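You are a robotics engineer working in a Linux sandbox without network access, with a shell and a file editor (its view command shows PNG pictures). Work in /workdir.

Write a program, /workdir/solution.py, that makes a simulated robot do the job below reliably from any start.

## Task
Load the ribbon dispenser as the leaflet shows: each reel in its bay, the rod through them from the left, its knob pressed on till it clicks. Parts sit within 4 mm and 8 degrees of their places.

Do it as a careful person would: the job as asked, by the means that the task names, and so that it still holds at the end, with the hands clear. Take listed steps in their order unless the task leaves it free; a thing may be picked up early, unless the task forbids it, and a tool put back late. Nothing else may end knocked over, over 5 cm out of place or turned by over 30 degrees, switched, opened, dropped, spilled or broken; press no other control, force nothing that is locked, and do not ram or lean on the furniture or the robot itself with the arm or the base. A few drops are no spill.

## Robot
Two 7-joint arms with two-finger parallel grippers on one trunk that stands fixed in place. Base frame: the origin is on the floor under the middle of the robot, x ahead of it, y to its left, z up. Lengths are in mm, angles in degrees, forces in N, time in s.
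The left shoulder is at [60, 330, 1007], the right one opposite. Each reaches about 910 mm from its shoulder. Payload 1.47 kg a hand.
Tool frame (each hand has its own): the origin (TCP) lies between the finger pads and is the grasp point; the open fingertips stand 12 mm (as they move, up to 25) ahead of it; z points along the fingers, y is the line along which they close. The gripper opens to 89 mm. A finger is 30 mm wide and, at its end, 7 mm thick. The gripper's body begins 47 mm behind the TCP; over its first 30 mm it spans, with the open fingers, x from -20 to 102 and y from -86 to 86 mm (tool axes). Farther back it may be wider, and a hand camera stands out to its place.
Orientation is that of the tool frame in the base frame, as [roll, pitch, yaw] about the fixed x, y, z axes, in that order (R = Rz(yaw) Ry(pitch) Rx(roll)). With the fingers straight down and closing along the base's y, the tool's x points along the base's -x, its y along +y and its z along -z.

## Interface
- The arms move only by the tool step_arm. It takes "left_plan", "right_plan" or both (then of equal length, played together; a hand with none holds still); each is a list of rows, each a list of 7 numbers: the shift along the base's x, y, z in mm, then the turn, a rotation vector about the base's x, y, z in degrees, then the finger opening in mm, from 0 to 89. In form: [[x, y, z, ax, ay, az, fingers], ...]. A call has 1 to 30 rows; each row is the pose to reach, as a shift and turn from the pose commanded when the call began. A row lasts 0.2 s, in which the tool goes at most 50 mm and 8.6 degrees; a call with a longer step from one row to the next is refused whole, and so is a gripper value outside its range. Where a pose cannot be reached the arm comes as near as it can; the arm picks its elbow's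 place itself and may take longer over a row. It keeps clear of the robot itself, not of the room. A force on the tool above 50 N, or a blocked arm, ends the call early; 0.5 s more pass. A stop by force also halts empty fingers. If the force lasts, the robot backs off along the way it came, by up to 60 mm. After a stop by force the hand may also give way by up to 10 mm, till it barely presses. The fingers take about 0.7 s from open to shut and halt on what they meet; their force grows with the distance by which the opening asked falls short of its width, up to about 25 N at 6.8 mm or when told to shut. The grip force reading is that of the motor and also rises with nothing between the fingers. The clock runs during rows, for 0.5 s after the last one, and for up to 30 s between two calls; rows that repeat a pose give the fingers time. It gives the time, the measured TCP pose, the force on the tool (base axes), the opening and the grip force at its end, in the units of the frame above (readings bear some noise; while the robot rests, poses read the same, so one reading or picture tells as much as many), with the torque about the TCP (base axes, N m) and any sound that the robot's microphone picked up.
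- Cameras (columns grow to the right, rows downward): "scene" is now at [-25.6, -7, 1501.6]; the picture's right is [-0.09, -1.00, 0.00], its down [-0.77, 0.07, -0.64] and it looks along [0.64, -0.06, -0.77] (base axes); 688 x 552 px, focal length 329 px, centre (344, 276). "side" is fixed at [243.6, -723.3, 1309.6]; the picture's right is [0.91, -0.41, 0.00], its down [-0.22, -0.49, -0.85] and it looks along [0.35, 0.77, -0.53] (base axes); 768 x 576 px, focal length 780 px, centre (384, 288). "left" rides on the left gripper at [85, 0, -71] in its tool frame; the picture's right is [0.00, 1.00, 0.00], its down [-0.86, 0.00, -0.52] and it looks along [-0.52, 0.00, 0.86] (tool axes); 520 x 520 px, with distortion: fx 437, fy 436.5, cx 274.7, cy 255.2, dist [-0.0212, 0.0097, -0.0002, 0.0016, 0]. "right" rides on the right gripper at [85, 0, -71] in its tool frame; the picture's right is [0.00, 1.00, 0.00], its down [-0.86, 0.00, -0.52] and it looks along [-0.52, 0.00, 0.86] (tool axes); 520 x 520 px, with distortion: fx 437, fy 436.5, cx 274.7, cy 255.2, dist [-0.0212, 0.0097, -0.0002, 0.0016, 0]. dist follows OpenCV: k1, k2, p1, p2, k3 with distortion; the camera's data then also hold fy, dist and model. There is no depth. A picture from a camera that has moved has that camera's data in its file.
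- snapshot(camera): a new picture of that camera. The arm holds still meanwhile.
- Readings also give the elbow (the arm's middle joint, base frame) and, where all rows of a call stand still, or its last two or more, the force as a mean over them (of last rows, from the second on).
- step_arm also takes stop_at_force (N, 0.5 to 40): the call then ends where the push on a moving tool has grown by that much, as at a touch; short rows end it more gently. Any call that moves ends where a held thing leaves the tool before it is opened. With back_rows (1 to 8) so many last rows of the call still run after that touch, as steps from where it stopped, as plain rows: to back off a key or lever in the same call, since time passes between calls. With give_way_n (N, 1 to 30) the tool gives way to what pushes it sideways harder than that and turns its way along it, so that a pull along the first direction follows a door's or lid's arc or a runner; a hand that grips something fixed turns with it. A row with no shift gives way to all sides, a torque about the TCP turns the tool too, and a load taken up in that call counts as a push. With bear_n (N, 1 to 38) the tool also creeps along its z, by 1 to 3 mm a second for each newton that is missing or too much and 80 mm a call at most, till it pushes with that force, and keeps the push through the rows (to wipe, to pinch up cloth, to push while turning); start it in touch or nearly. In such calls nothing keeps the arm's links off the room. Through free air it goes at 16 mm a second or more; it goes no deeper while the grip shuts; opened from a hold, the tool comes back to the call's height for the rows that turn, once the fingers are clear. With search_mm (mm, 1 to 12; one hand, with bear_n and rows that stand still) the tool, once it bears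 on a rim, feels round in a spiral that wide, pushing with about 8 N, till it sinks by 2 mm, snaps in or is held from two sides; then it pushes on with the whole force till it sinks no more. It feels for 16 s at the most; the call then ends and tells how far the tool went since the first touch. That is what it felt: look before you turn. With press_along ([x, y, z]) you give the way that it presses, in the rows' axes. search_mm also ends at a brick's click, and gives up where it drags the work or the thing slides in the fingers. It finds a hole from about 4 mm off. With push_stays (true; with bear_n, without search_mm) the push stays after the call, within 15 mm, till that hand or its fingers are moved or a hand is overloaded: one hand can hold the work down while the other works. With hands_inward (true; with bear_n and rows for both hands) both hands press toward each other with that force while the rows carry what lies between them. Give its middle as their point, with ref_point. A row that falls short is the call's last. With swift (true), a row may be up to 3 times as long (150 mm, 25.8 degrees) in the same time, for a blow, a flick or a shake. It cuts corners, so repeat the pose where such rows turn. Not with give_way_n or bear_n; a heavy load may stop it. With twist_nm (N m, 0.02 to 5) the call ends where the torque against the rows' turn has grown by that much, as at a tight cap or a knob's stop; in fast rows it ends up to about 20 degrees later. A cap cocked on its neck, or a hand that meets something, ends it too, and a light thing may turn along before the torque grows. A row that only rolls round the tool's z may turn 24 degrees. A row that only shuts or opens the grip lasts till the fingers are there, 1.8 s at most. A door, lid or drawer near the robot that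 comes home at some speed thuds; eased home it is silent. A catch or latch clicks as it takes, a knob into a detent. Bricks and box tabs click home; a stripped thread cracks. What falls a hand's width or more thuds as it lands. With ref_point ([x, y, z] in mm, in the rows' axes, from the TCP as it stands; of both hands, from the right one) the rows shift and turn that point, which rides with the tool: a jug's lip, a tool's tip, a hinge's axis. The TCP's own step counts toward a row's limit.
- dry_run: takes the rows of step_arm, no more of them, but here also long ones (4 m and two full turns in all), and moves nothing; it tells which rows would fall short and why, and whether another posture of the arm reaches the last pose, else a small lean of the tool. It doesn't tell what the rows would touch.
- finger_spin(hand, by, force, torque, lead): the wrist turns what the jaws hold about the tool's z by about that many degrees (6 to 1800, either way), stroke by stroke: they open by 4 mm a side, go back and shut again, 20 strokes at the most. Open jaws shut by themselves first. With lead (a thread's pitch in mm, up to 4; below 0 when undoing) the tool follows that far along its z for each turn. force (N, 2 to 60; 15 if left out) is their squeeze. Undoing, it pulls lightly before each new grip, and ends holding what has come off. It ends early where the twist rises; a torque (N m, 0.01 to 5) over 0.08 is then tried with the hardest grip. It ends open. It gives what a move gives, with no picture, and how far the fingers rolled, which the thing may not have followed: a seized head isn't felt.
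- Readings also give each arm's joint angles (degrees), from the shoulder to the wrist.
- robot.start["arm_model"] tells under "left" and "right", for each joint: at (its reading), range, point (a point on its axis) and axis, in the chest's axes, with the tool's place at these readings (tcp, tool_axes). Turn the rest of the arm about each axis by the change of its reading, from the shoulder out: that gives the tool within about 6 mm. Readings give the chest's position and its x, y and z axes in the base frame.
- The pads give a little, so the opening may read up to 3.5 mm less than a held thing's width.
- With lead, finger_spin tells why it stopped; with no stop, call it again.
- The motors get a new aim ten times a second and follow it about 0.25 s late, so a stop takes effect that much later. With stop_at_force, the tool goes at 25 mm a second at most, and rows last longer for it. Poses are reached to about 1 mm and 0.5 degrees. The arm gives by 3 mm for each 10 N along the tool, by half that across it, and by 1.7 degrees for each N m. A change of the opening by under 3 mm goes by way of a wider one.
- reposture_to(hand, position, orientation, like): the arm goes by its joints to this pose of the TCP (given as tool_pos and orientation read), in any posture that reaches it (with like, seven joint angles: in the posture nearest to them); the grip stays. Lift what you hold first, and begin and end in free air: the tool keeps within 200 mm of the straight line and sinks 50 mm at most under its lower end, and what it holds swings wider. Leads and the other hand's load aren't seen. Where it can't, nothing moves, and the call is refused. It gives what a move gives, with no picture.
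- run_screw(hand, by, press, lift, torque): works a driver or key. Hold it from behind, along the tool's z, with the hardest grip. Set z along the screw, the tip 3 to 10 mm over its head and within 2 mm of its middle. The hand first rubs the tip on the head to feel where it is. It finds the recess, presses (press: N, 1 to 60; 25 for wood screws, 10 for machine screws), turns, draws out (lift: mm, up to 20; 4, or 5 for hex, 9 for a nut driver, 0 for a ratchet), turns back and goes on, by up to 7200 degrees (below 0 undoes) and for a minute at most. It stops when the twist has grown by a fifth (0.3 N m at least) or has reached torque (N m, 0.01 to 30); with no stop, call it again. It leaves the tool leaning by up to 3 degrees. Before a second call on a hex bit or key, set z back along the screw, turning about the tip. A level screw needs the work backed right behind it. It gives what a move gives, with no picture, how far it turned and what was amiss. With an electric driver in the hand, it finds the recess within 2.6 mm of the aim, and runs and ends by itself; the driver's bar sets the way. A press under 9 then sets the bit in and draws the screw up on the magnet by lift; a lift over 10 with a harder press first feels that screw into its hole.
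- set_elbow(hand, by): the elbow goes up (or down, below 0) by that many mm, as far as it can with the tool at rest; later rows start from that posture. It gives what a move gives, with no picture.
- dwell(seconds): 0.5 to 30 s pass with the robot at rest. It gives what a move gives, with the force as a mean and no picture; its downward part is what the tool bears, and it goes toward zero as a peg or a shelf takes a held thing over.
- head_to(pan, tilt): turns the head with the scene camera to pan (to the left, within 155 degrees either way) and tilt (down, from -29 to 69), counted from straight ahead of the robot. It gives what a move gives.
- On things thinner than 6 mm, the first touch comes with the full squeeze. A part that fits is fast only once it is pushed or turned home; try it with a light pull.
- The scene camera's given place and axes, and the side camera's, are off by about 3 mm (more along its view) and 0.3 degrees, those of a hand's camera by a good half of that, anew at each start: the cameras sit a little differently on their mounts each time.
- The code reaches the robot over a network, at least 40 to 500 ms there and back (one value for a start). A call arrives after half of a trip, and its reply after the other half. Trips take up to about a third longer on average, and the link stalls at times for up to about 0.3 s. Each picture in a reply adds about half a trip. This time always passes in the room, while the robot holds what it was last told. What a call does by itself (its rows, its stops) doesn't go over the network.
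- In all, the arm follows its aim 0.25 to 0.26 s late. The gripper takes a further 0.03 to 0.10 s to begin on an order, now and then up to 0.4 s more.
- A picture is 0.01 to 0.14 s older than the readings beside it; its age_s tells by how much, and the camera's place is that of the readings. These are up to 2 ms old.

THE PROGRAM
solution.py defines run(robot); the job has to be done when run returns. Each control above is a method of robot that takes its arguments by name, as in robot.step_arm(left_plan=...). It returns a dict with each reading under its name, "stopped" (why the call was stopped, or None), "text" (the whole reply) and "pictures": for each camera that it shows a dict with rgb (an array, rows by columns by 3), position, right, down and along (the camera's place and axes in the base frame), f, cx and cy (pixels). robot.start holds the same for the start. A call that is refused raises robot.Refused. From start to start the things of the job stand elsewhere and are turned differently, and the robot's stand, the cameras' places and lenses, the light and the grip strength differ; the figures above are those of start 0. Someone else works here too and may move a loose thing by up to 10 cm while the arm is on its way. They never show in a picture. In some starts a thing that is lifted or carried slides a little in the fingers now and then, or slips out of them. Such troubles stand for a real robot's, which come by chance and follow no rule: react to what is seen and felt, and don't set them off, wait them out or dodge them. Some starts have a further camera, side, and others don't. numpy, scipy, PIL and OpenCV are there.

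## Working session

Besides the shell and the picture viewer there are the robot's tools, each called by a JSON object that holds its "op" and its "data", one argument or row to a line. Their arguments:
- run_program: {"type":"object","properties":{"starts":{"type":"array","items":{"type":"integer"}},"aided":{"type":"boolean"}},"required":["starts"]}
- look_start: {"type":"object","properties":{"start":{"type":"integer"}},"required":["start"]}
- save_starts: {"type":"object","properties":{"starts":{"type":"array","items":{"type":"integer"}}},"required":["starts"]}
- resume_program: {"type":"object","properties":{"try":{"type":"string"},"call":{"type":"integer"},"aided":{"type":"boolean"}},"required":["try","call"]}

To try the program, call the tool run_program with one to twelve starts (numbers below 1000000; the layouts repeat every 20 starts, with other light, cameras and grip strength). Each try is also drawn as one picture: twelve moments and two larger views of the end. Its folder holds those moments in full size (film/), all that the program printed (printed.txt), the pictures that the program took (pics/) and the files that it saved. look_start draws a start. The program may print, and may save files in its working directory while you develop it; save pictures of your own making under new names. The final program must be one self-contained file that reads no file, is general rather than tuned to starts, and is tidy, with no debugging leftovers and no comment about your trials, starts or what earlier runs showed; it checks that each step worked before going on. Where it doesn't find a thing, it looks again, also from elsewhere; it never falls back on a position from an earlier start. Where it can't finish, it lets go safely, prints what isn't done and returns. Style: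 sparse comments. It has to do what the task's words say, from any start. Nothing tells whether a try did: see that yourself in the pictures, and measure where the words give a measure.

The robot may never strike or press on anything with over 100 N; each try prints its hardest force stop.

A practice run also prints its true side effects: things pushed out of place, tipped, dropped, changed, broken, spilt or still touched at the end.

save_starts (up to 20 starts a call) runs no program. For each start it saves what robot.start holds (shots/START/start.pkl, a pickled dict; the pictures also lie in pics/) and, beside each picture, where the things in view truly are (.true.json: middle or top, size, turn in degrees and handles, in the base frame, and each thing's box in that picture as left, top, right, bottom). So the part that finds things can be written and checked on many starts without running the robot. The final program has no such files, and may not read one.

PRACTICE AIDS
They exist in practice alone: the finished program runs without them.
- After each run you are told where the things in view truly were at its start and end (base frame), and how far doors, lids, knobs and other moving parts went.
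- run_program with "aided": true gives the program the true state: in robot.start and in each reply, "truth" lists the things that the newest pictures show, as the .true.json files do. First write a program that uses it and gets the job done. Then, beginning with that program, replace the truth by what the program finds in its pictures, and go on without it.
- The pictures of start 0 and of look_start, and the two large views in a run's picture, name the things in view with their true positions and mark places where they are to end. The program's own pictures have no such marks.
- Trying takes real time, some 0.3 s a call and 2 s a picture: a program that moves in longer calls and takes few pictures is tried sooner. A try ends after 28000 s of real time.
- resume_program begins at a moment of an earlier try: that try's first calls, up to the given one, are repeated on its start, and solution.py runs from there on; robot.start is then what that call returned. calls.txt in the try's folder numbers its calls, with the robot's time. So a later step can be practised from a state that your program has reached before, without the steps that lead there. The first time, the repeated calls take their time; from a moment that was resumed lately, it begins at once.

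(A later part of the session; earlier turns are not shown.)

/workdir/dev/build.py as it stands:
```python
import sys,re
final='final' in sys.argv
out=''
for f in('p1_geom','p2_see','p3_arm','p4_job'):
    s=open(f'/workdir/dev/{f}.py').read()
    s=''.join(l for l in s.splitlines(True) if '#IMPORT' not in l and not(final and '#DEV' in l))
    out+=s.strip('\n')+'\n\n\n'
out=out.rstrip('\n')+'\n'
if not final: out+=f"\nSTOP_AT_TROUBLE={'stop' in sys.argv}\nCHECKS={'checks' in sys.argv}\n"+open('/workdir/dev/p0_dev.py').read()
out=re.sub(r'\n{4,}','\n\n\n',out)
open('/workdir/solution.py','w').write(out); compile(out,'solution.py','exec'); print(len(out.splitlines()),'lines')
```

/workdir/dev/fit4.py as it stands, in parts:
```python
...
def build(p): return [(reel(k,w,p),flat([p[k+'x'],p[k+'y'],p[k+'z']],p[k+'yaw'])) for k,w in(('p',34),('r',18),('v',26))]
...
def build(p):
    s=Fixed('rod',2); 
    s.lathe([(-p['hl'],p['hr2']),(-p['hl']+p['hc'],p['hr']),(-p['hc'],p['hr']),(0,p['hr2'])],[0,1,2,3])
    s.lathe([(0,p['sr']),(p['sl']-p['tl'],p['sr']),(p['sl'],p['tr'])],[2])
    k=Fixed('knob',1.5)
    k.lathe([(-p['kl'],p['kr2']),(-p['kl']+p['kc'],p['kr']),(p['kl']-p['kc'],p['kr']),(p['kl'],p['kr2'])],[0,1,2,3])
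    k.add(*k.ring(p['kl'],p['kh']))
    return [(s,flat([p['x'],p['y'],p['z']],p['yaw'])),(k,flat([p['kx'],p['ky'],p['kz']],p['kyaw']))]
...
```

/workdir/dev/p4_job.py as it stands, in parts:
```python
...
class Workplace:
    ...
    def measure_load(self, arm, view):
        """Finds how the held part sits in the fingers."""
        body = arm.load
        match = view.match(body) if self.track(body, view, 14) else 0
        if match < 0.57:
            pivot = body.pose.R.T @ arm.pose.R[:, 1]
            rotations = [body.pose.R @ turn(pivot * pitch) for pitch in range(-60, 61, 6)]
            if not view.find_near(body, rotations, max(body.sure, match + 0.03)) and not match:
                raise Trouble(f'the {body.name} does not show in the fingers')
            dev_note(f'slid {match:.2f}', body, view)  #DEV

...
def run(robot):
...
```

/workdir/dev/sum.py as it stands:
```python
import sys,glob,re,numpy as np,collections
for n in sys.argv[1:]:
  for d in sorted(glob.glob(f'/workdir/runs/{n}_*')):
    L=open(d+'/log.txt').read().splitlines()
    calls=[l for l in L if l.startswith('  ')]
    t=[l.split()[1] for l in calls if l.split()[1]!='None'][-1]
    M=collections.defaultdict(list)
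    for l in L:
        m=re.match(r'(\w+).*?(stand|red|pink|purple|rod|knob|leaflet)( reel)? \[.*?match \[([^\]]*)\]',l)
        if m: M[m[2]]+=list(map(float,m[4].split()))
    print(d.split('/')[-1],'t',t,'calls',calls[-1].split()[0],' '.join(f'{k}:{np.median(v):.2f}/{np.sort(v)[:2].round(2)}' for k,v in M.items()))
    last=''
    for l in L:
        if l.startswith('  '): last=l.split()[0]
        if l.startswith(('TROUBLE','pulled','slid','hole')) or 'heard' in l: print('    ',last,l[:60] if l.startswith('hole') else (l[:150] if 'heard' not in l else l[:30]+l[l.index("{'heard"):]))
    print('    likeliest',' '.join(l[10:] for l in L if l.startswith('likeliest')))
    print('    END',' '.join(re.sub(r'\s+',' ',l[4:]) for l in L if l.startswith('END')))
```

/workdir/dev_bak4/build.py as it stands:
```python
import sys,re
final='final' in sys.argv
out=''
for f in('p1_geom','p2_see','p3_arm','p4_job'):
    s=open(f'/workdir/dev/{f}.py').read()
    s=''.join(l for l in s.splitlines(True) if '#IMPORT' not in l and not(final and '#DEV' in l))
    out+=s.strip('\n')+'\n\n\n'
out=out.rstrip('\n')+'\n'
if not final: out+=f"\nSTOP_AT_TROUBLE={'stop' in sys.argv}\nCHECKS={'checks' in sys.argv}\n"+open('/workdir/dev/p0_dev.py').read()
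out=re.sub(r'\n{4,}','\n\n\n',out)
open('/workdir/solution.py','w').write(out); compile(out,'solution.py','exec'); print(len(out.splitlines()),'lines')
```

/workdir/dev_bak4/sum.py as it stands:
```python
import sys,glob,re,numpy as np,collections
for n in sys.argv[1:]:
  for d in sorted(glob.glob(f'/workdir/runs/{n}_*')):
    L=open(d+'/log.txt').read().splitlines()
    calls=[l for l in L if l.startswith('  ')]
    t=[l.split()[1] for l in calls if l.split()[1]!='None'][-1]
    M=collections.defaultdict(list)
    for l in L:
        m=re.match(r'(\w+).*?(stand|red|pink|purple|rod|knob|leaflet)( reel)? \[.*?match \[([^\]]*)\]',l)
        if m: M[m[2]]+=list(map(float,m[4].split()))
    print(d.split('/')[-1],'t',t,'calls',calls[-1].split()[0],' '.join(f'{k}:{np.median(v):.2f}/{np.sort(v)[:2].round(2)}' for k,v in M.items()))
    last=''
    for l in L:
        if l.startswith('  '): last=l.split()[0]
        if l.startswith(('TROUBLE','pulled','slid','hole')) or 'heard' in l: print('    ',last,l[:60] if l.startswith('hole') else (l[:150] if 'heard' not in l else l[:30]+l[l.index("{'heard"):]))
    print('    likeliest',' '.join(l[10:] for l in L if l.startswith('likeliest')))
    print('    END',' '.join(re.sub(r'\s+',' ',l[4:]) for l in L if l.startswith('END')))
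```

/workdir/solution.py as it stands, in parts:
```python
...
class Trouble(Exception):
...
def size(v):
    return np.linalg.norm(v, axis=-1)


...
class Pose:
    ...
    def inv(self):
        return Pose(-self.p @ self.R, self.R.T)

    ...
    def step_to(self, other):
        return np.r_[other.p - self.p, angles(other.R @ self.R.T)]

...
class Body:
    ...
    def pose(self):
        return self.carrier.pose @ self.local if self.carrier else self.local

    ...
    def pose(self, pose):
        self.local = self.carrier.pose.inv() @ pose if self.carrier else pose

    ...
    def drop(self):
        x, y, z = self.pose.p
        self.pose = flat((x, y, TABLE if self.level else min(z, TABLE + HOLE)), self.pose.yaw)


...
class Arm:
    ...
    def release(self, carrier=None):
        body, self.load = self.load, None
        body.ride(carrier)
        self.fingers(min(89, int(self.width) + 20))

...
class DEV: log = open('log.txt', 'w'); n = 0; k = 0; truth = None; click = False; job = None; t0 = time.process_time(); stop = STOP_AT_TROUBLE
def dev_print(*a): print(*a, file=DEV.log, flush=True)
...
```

View /workdir/v/a.png

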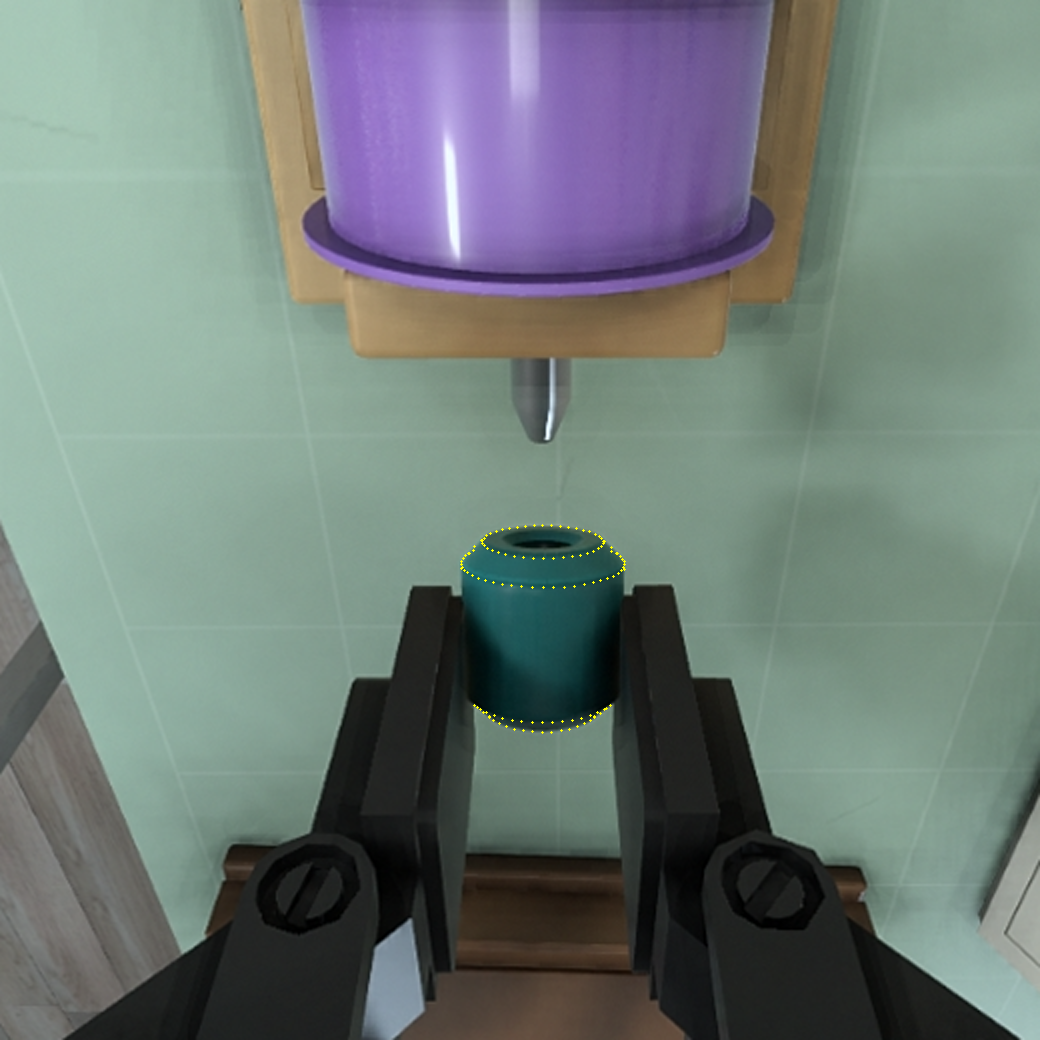

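```bash
cd /workdir && sed -i 's/if match < 0.57:/if match < 0.55:/' dev/p4_job.py && cat > dev/chaos2.py <<'E'
import sys,subprocess
subprocess.run(['python','/workdir/dev/build.py'])
plan=eval(sys.argv[1])
open('/workdir/solution.py','a').write(f'''
PLAN = {plan}; DROPS = collections.Counter({{k: v[0] for k, v in PLAN.items()}}); RNG = np.random.default_rng(int(time.time() * 1000) % 2 ** 31)
_play = Arm.play
def play(self, poses, **stops):
    b = self.load; name = b and b.name.split()[0]
    if b and len(poses) > 3 and DROPS[name] > 0 and size(poses[-1].p - poses[0].p) > 5 and RNG.random() < PLAN[name][2 if stops else 1]:
        DROPS[name] -= 1
        k = int(RNG.integers(1, len(poses) - 1))
        if k > 3 and not _play(self, poses[:k - 3], **stops): return False
        part = poses[max(k - 3, 0):k + 2]; part += part[-1:] * 2
        rows = [[*map(float, self.aim.step_to(p)), self.width + 12 if i >= len(part) - 4 else 0] for i, p in enumerate(part)]
        self.link('step_arm', **{{f'{{self.name}}_plan': rows}}, **stops)
        dev_print('CHAOS', b.name, b.pose.p, DEV.job.stand.pose.inv() @ b.pose.p, bool(stops))
        self.aim = self.pose
        self.release(); b.drop()
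        raise Trouble(f'the {{b.name}} slipped out of the fingers')
    return _play(self, poses, **stops)
Arm.play = play
''')
E
sed -i "s/('TROUBLE','pulled','slid','hole')/('TROUBLE','slid','CHAOS')/; /likeliest/d" dev/sum.py
python dev/chaos2.py "dict(rod=(2,0.03,0.3), knob=(1,0.1,0.4), red=(1,0.05,0.15), pink=(1,0.05,0.15), purple=(1,0.05,0.15))"
```

```text
1605 lines
```

{"op": "run_program", "data": {
  "starts": [2,3,6,10,11,12,17,18],
  "aided": true
}}

```text
start 2: the program ran to its end; ended at 1142 s after 471 calls; force stops 0; side effects: none; picture: runs/020_start2/film.png
truly, at the start (base frame, mm): ribbon dispenser stand middle [617.0, 5.0, 774.0], turned -74.0 degrees; satin ribbon reel middle [596.0, -266.0, 777.0], turned 157.0 degrees; satin ribbon reel middle [533.0, -239.0, 777.0], turned 157.0 degrees; satin ribbon reel middle [648.0, -289.0, 777.0], turned 157.0 degrees; dispenser rod middle [555.0, 210.0, 766.0], turned -67.0 degrees; rod knob middle [600.0, 156.0, 764.0], turned 78.0 degrees; rod rest middle [582.0, 201.0, 753.0], turned -100.0 degrees; letter peg middle [475.0, 480.0, 767.0], turned -90.0 degrees; letter peg middle [420.0, 480.0, 767.0], turned -90.0 degrees; letter peg middle [530.0, 480.0, 767.0], turned -90.0 degrees; letter rack middle [475.0, 480.0, 750.0], turned -90.0 degrees
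truly, at the end (base frame, mm): ribbon dispenser stand middle [617.0, 6.0, 774.0], turned -74.0 degrees; satin ribbon reel middle [607.0, 39.0, 789.0], turned 16.0 degrees; satin ribbon reel middle [615.0, 10.0, 789.0], turned 16.0 degrees; satin ribbon reel middle [625.0, -24.0, 789.0], turned 16.0 degrees; dispenser rod middle [615.0, 10.0, 791.0], turned 16.0 degrees; rod knob middle [635.0, -58.0, 791.0], turned -164.0 degrees; letter peg middle [420.0, 480.0, 767.0], turned -90.0 degrees; letter peg middle [475.0, 480.0, 767.0], turned -90.0 degrees; letter rack middle [475.0, 480.0, 750.0], turned -90.0 degrees; letter peg middle [530.0, 480.0, 767.0], turned -90.0 degrees; peg holder middle [475.0, 665.0, 758.0], turned -90.0 degrees; spool cradle middle [585.0, -261.0, 752.0], turned -23.0 degrees; stamp handle middle [575.0, 665.0, 790.0], turned -90.0 degrees; handle rest middle [575.0, 665.0, 749.0], turned -90.0 degrees; rod rest middle [581.0, 201.0, 753.0], turned -100.0 degrees
While loading the pink reel: the pink reel slipped out of the fingers.
While threading the rod: the rod slipped out of the fingers.
While threading the rod: the rod holds fast.
While pressing the knob on: not in place: rod.
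While threading the rod: the rod holds fast.
While pressing the knob on: not in place: rod.
While threading the rod: the rod slipped out of the fingers.
While pressing the knob on: the knob slipped out of the fingers.
The dispenser is loaded.

start 3: the program ran to its end; ended at 671 s after 273 calls; force stops 0; side effects: dispenser pink spool on the floor; picture: runs/020_start3/film.png
truly, at the start (base frame, mm): ribbon dispenser stand middle [702.0, 37.0, 774.0], turned 73.0 degrees; satin ribbon reel middle [679.0, -148.0, 777.0], turned -180.0 degrees; satin ribbon reel middle [610.0, -148.0, 777.0], turned -180.0 degrees; satin ribbon reel middle [736.0, -148.0, 777.0], turned -180.0 degrees; dispenser rod middle [667.0, 273.0, 766.0], turned -35.0 degrees; rod knob middle [734.0, 252.0, 764.0], turned 110.0 degrees; letter peg middle [520.0, 530.0, 767.0], turned -90.0 degrees; letter peg middle [575.0, 530.0, 767.0], turned -90.0 degrees; peg holder middle [575.0, 715.0, 758.0], turned -90.0 degrees; letter rack middle [575.0, 530.0, 750.0], turned -90.0 degrees; spool cradle middle [667.0, -148.0, 752.0], turned 0.0 degrees; letter peg middle [630.0, 530.0, 767.0], turned -90.0 degrees; letter peg middle [520.0, 900.0, 767.0], turned -90.0 degrees; stamp handle middle [675.0, 715.0, 790.0], turned -90.0 degrees; letter peg middle [575.0, 900.0, 767.0], turned -90.0 degrees; handle rest middle [675.0, 715.0, 749.0], turned -90.0 degrees
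truly, at the end (base frame, mm): ribbon dispenser stand middle [641.0, 1.0, 774.0], turned -90.0 degrees; satin ribbon reel middle [641.0, 37.0, 788.0], turned -180.0 degrees; satin ribbon reel middle [296.0, -54.0, 27.0], turned 177.0 degrees; satin ribbon reel middle [736.0, -148.0, 777.0], turned -91.0 degrees; dispenser rod middle [667.0, 273.0, 766.0], turned -35.0 degrees; rod knob middle [734.0, 252.0, 764.0], turned 110.0 degrees; letter peg middle [520.0, 530.0, 767.0], turned -90.0 degrees; letter peg middle [575.0, 530.0, 767.0], turned -90.0 degrees; letter rack middle [575.0, 530.0, 750.0], turned -90.0 degrees; letter peg middle [630.0, 530.0, 767.0], turned -90.0 degrees
While loading the red reel: the red reel slipped out of the fingers.
While loading the pink reel: the pink reel slipped out of the fingers.
While loading the pink reel: the pink reel was not found.
While loading the pink reel: the pink reel was not found.
While loading the pink reel: the pink reel was not found.
Stopped, since the pink reel was not found. Not done: loading the pink reel, loading the purple reel, threading the rod, pressing the knob on

start 6: the program ran to its end; ended at 1292 s after 500 calls; force stops 0; side effects: none; picture: runs/020_start6/film.png
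truly, at the start (base frame, mm): ribbon dispenser stand middle [639.0, -53.0, 774.0], turned 54.0 degrees; satin ribbon reel middle [636.0, -210.0, 777.0], turned -169.0 degrees; satin ribbon reel middle [569.0, -224.0, 777.0], turned -169.0 degrees; satin ribbon reel middle [692.0, -199.0, 777.0], turned -169.0 degrees; dispenser rod middle [601.0, 211.0, 766.0], turned -73.0 degrees; rod knob middle [641.0, 153.0, 764.0], turned 72.0 degrees; rod rest middle [627.0, 200.0, 753.0], turned -106.0 degrees; letter peg middle [470.0, 430.0, 767.0], turned -90.0 degrees; letter peg middle [525.0, 430.0, 767.0], turned -90.0 degrees; letter rack middle [525.0, 430.0, 750.0], turned -90.0 degrees; letter peg middle [580.0, 430.0, 767.0], turned -90.0 degrees
truly, at the end (base frame, mm): ribbon dispenser stand middle [602.0, -25.0, 774.0], turned -90.0 degrees; satin ribbon reel middle [602.0, 9.0, 792.0], turned 10.0 degrees; satin ribbon reel middle [602.0, -22.0, 788.0], turned 0.0 degrees; satin ribbon reel middle [601.0, -57.0, 789.0], turned 180.0 degrees; dispenser rod middle [603.0, 81.0, 782.0], turned -54.0 degrees; rod knob middle [642.0, 155.0, 764.0], turned 165.0 degrees; letter peg middle [470.0, 430.0, 767.0], turned -90.0 degrees; letter peg middle [525.0, 430.0, 767.0], turned -90.0 degrees; letter rack middle [525.0, 430.0, 750.0], turned -90.0 degrees; letter peg middle [580.0, 430.0, 767.0], turned -90.0 degrees; peg holder middle [525.0, 615.0, 758.0], turned -90.0 degrees; stamp handle middle [625.0, 615.0, 790.0], turned -90.0 degrees; handle rest middle [625.0, 615.0, 749.0], turned -90.0 degrees
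While loading the red reel: the red reel slipped out of the fingers.
While loading the pink reel: the pink reel slipped out of the fingers.
While threading the rod: the rod slipped out of the fingers.
While threading the rod: the fingers met something at the rod.
While threading the rod: the fingers met something at the rod.
While threading the rod: the rod holds fast.
While pressing the knob on: not in place: rod.
While threading the rod: the fingers met something at the rod.
While threading the rod: the fingers met something at the rod.
While threading the rod: the fingers met something at the rod.
While threading the rod: the rod holds fast.
While pressing the knob on: not in place: rod.
While threading the rod: the fingers met something at the rod.
While threading the rod: the fingers met something at the rod.
Stopped, since the fingers met something at the rod. Not done: threading the rod, pressing the knob on

start 10: the program ran to its end; ended at 1400 s after 605 calls; force stops 0; side effects: none; picture: runs/020_start10/film.png
truly, at the start (base frame, mm): ribbon dispenser stand middle [695.0, -80.0, 774.0], turned 13.0 degrees; satin ribbon reel middle [699.0, -277.0, 777.0], turned -172.0 degrees; satin ribbon reel middle [631.0, -287.0, 777.0], turned -172.0 degrees; satin ribbon reel middle [756.0, -270.0, 777.0], turned -172.0 degrees; dispenser rod middle [663.0, 158.0, 766.0], turned -47.0 degrees; rod knob middle [724.0, 124.0, 764.0], turned 98.0 degrees; letter peg middle [520.0, 480.0, 767.0], turned -90.0 degrees; letter peg middle [575.0, 480.0, 767.0], turned -90.0 degrees; peg holder middle [575.0, 665.0, 758.0], turned -90.0 degrees; letter rack middle [575.0, 480.0, 750.0], turned -90.0 degrees; letter peg middle [630.0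, 480.0, 767.0], turned -90.0 degrees; stamp handle middle [675.0, 665.0, 790.0], turned -90.0 degrees; letter peg middle [520.0, 850.0, 767.0], turned -90.0 degrees
truly, at the end (base frame, mm): ribbon dispenser stand middle [633.0, -22.0, 774.0], turned -90.0 degrees; satin ribbon reel middle [633.0, 11.0, 790.0], turned 42.0 degrees; satin ribbon reel middle [633.0, -18.0, 789.0], turned 0.0 degrees; satin ribbon reel middle [634.0, -53.0, 788.0], turned 0.0 degrees; dispenser rod middle [635.0, 88.0, 781.0], turned -52.0 degrees; rod knob middle [724.0, 124.0, 764.0], turned 8.0 degrees; letter peg middle [520.0, 480.0, 767.0], turned -90.0 degrees; letter peg middle [575.0, 480.0, 767.0], turned -90.0 degrees; letter rack middle [575.0, 480.0, 750.0], turned -90.0 degrees; letter peg middle [630.0, 480.0, 767.0], turned -90.0 degrees; peg holder middle [575.0, 665.0, 758.0], turned -90.0 degrees
While loading the purple reel: the purple reel slipped out of the fingers.
While threading the rod: the rod slipped out of the fingers.
While threading the rod: the rod holds fast.
While pressing the knob on: not in place: rod.
While threading the rod: the rod holds fast.
While pressing the knob on: not in place: rod.
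While threading the rod: the rod holds fast.
While pressing the knob on: not in place: rod.
While threading the rod: the rod holds fast.
While pressing the knob on: not in place: rod.
While threading the rod: the rod holds fast.
While pressing the knob on: not in place: rod.
While threading the rod: the rod holds fast.
While pressing the knob on: not in place: rod.
While threading the rod: the rod holds fast.
While pressing the knob on: not in place: rod.
While threading the rod: the rod holds fast.
While pressing the knob on: not in place: rod.
While threading the rod: the rod holds fast.
Stopped, since the rod holds fast. Not done: pressing the knob on

start 11: the program ran to its end; ended at 1133 s after 417 calls; force stops 0; side effects: none; picture: runs/020_start11/film.png
truly, at the start (base frame, mm): ribbon dispenser stand middle [575.0, -163.0, 774.0], turned -32.0 degrees; satin ribbon reel middle [585.0, -344.0, 777.0], turned 175.0 degrees; satin ribbon reel middle [516.0, -338.0, 777.0], turned 175.0 degrees; satin ribbon reel middle [642.0, -349.0, 777.0], turned 175.0 degrees; dispenser rod middle [558.0, 178.0, 766.0], turned -56.0 degrees; rod knob middle [613.0, 134.0, 764.0], turned 89.0 degrees; rod rest middle [586.0, 175.0, 753.0], turned -89.0 degrees
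truly, at the end (base frame, mm): ribbon dispenser stand middle [577.0, -60.0, 774.0], turned -90.0 degrees; satin ribbon reel middle [577.0, -25.0, 789.0], turned 179.0 degrees; satin ribbon reel middle [578.0, -55.0, 789.0], turned 0.0 degrees; satin ribbon reel middle [577.0, -90.0, 788.0], turned -180.0 degrees; dispenser rod middle [582.0, 57.0, 776.0], turned -178.0 degrees; rod knob middle [613.0, 135.0, 764.0], turned -178.0 degrees; letter peg middle [420.0, 430.0, 767.0], turned -90.0 degrees; letter peg middle [475.0, 430.0, 767.0], turned -90.0 degrees; letter rack middle [475.0, 430.0, 750.0], turned -90.0 degrees; letter peg middle [530.0, 430.0, 767.0], turned -90.0 degrees; peg holder middle [475.0, 615.0, 758.0], turned -90.0 degrees; spool cradle middle [573.0, -344.0, 752.0], turned -5.0 degrees; stamp handle middle [575.0, 615.0, 790.0], turned -90.0 degrees; handle rest middle [575.0, 615.0, 749.0], turned -90.0 degrees
While threading the rod: the rod slipped out of the fingers.
While threading the rod: the fingers met something at the rod.
While threading the rod: the fingers met something at the rod.
While threading the rod: the fingers met something at the rod.
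While threading the rod: the fingers met something at the rod.
While threading the rod: the fingers met something at the rod.
While threading the rod: no hand can grip the rod.
While threading the rod: the fingers met something at the rod.
While threading the rod: the fingers met something at the rod.
While threading the rod: the fingers met something at the rod.
Stopped, since the fingers met something at the rod. Not done: threading the rod, pressing the knob on

start 12: the program ran to its end; ended at 1106 s after 543 calls; force stops 0; side effects: none; picture: runs/020_start12/film.png
truly, at the start (base frame, mm): ribbon dispenser stand middle [585.0, -148.0, 774.0], turned -56.0 degrees; satin ribbon reel middle [643.0, -370.0, 777.0], turned 156.0 degrees; satin ribbon reel middle [580.0, -342.0, 777.0], turned 156.0 degrees; satin ribbon reel middle [696.0, -393.0, 777.0], turned 156.0 degrees; dispenser rod middle [634.0, 132.0, 766.0], turned -44.0 degrees; rod knob middle [697.0, 101.0, 764.0], turned 101.0 degrees; spool cradle middle [632.0, -365.0, 752.0], turned -24.0 degrees; leaflet middle [845.0, -159.0, 873.0], turned -90.0 degrees; letter peg middle [470.0, 380.0, 767.0], turned -90.0 degrees; letter peg middle [525.0, 380.0, 767.0], turned -90.0 degrees; rod rest middle [662.0, 135.0, 753.0], turned -76.0 degrees
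truly, at the end (base frame, mm): ribbon dispenser stand middle [584.0, -67.0, 774.0], turned -90.0 degrees; satin ribbon reel middle [584.0, -33.0, 789.0], turned 0.0 degrees; satin ribbon reel middle [584.0, -64.0, 789.0], turned 0.0 degrees; satin ribbon reel middle [584.0, -98.0, 789.0], turned 0.0 degrees; dispenser rod middle [584.0, -64.0, 791.0], turned 0.0 degrees; rod knob middle [584.0, -136.0, 791.0], turned 0.0 degrees; letter peg middle [470.0, 380.0, 767.0], turned -90.0 degrees; letter peg middle [525.0, 380.0, 767.0], turned -90.0 degrees; letter rack middle [525.0, 380.0, 750.0], turned -90.0 degrees; peg holder middle [525.0, 565.0, 758.0], turned -90.0 degrees; letter peg middle [580.0, 380.0, 767.0], turned -90.0 degrees; stamp handle middle [625.0, 565.0, 790.0], turned -90.0 degrees; spool cradle middle [633.0, -365.0, 752.0], turned -24.0 degrees; handle rest middle [625.0, 565.0, 749.0], turned -90.0 degrees; letter peg middle [470.0, 750.0, 767.0], turned -90.0 degrees; letter peg middle [525.0, 750.0, 767.0], turned -90.0 degrees
While loading the pink reel: the pink reel slipped out of the fingers.
While threading the rod: the rod slipped out of the fingers.
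While threading the rod: the rod slipped out of the fingers.
The dispenser is loaded.

start 17: the program ran to its end; ended at 1288 s after 496 calls; force stops 0; side effects: none; picture: runs/020_start17/film.png
truly, at the start (base frame, mm): ribbon dispenser stand middle [574.0, -118.0, 774.0], turned -44.0 degrees; satin ribbon reel middle [583.0, -342.0, 777.0], turned 149.0 degrees; satin ribbon reel middle [524.0, -307.0, 777.0], turned 149.0 degrees; satin ribbon reel middle [632.0, -372.0, 777.0], turned 149.0 degrees; dispenser rod middle [549.0, 189.0, 766.0], turned -55.0 degrees; rod knob middle [604.0, 147.0, 764.0], turned 90.0 degrees; rod rest middle [577.0, 187.0, 753.0], turned -88.0 degrees; spool cradle middle [573.0, -336.0, 752.0], turned -31.0 degrees; letter peg middle [420.0, 430.0, 767.0], turned -90.0 degrees; letter peg middle [475.0, 430.0, 767.0], turned -90.0 degrees; letter peg middle [530.0, 430.0, 767.0], turned -90.0 degrees; letter rack middle [475.0, 430.0, 750.0], turned -90.0 degrees; leaflet middle [794.0, -95.0, 873.0], turned -90.0 degrees
truly, at the end (base frame, mm): ribbon dispenser stand middle [582.0, -38.0, 774.0], turned -90.0 degrees; satin ribbon reel middle [583.0, -4.0, 793.0], turned -179.0 degrees; satin ribbon reel middle [582.0, -35.0, 788.0], turned 180.0 degrees; satin ribbon reel middle [583.0, -69.0, 789.0], turned 0.0 degrees; dispenser rod middle [583.0, 61.0, 783.0], turned -120.0 degrees; rod knob middle [603.0, 149.0, 764.0], turned -178.0 degrees; letter peg middle [420.0, 430.0, 767.0], turned -90.0 degrees; letter peg middle [475.0, 430.0, 767.0], turned -90.0 degrees; letter rack middle [475.0, 430.0, 750.0], turned -90.0 degrees; letter peg middle [530.0, 430.0, 767.0], turned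 -90.0 degrees; peg holder middle [475.0, 615.0, 758.0], turned -90.0 degrees; spool cradle middle [573.0, -336.0, 752.0], turned -31.0 degrees; stamp handle middle [575.0, 615.0, 790.0], turned -90.0 degrees; handle rest middle [575.0, 615.0, 749.0], turned -90.0 degrees; rod rest middle [575.0, 187.0, 753.0], turned -88.0 degrees
While setting the stand: the stand is not where it was.
While threading the rod: the rod slipped out of the fingers.
While threading the rod: the fingers met something at the rod.
While threading the rod: the rod holds fast.
While pressing the knob on: not in place: rod.
While threading the rod: the rod holds fast.
While pressing the knob on: not in place: rod.
While threading the rod: the fingers met something at the rod.
While threading the rod: the rod holds fast.
While pressing the knob on: not in place: rod.
While threading the rod: the rod holds fast.
While pressing the knob on: not in place: rod.
While threading the rod: the fingers met something at the rod.
While threading the rod: the rod holds fast.
While pressing the knob on: not in place: rod.
While threading the rod: the rod holds fast.
Stopped, since the rod holds fast. Not done: pressing the knob on

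start 18: the program ran to its end; ended at 885 s after 454 calls; force stops 0; side effects: none; picture: runs/020_start18/film.png
truly, at the start (base frame, mm): ribbon dispenser stand middle [671.0, 1.0, 774.0], turned -18.0 degrees; satin ribbon reel middle [694.0, -227.0, 777.0], turned -156.0 degrees; satin ribbon reel middle [630.0, -254.0, 777.0], turned -156.0 degrees; satin ribbon reel middle [746.0, -204.0, 777.0], turned -156.0 degrees; dispenser rod middle [605.0, 190.0, 766.0], turned -62.0 degrees; rod knob middle [655.0, 141.0, 764.0], turned 83.0 degrees; rod rest middle [633.0, 184.0, 753.0], turned -95.0 degrees
truly, at the end (base frame, mm): ribbon dispenser stand middle [626.0, 2.0, 774.0], turned -89.0 degrees; satin ribbon reel middle [625.0, 37.0, 789.0], turned 1.0 degrees; satin ribbon reel middle [626.0, 6.0, 789.0], turned 1.0 degrees; satin ribbon reel middle [626.0, -28.0, 789.0], turned 1.0 degrees; dispenser rod middle [626.0, 6.0, 791.0], turned -179.0 degrees; rod knob middle [627.0, -65.0, 791.0], turned 1.0 degrees; letter peg middle [520.0, 480.0, 767.0], turned -90.0 degrees; letter peg middle [575.0, 480.0, 767.0], turned -90.0 degrees; letter rack middle [575.0, 480.0, 750.0], turned -90.0 degrees; letter peg middle [630.0, 480.0, 767.0], turned -90.0 degrees; peg holder middle [575.0, 665.0, 758.0], turned -90.0 degrees
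While threading the rod: the rod slipped out of the fingers.
While threading the rod: the rod slipped out of the fingers.
While pressing the knob on: the knob slipped out of the fingers.
The dispenser is loaded.
```

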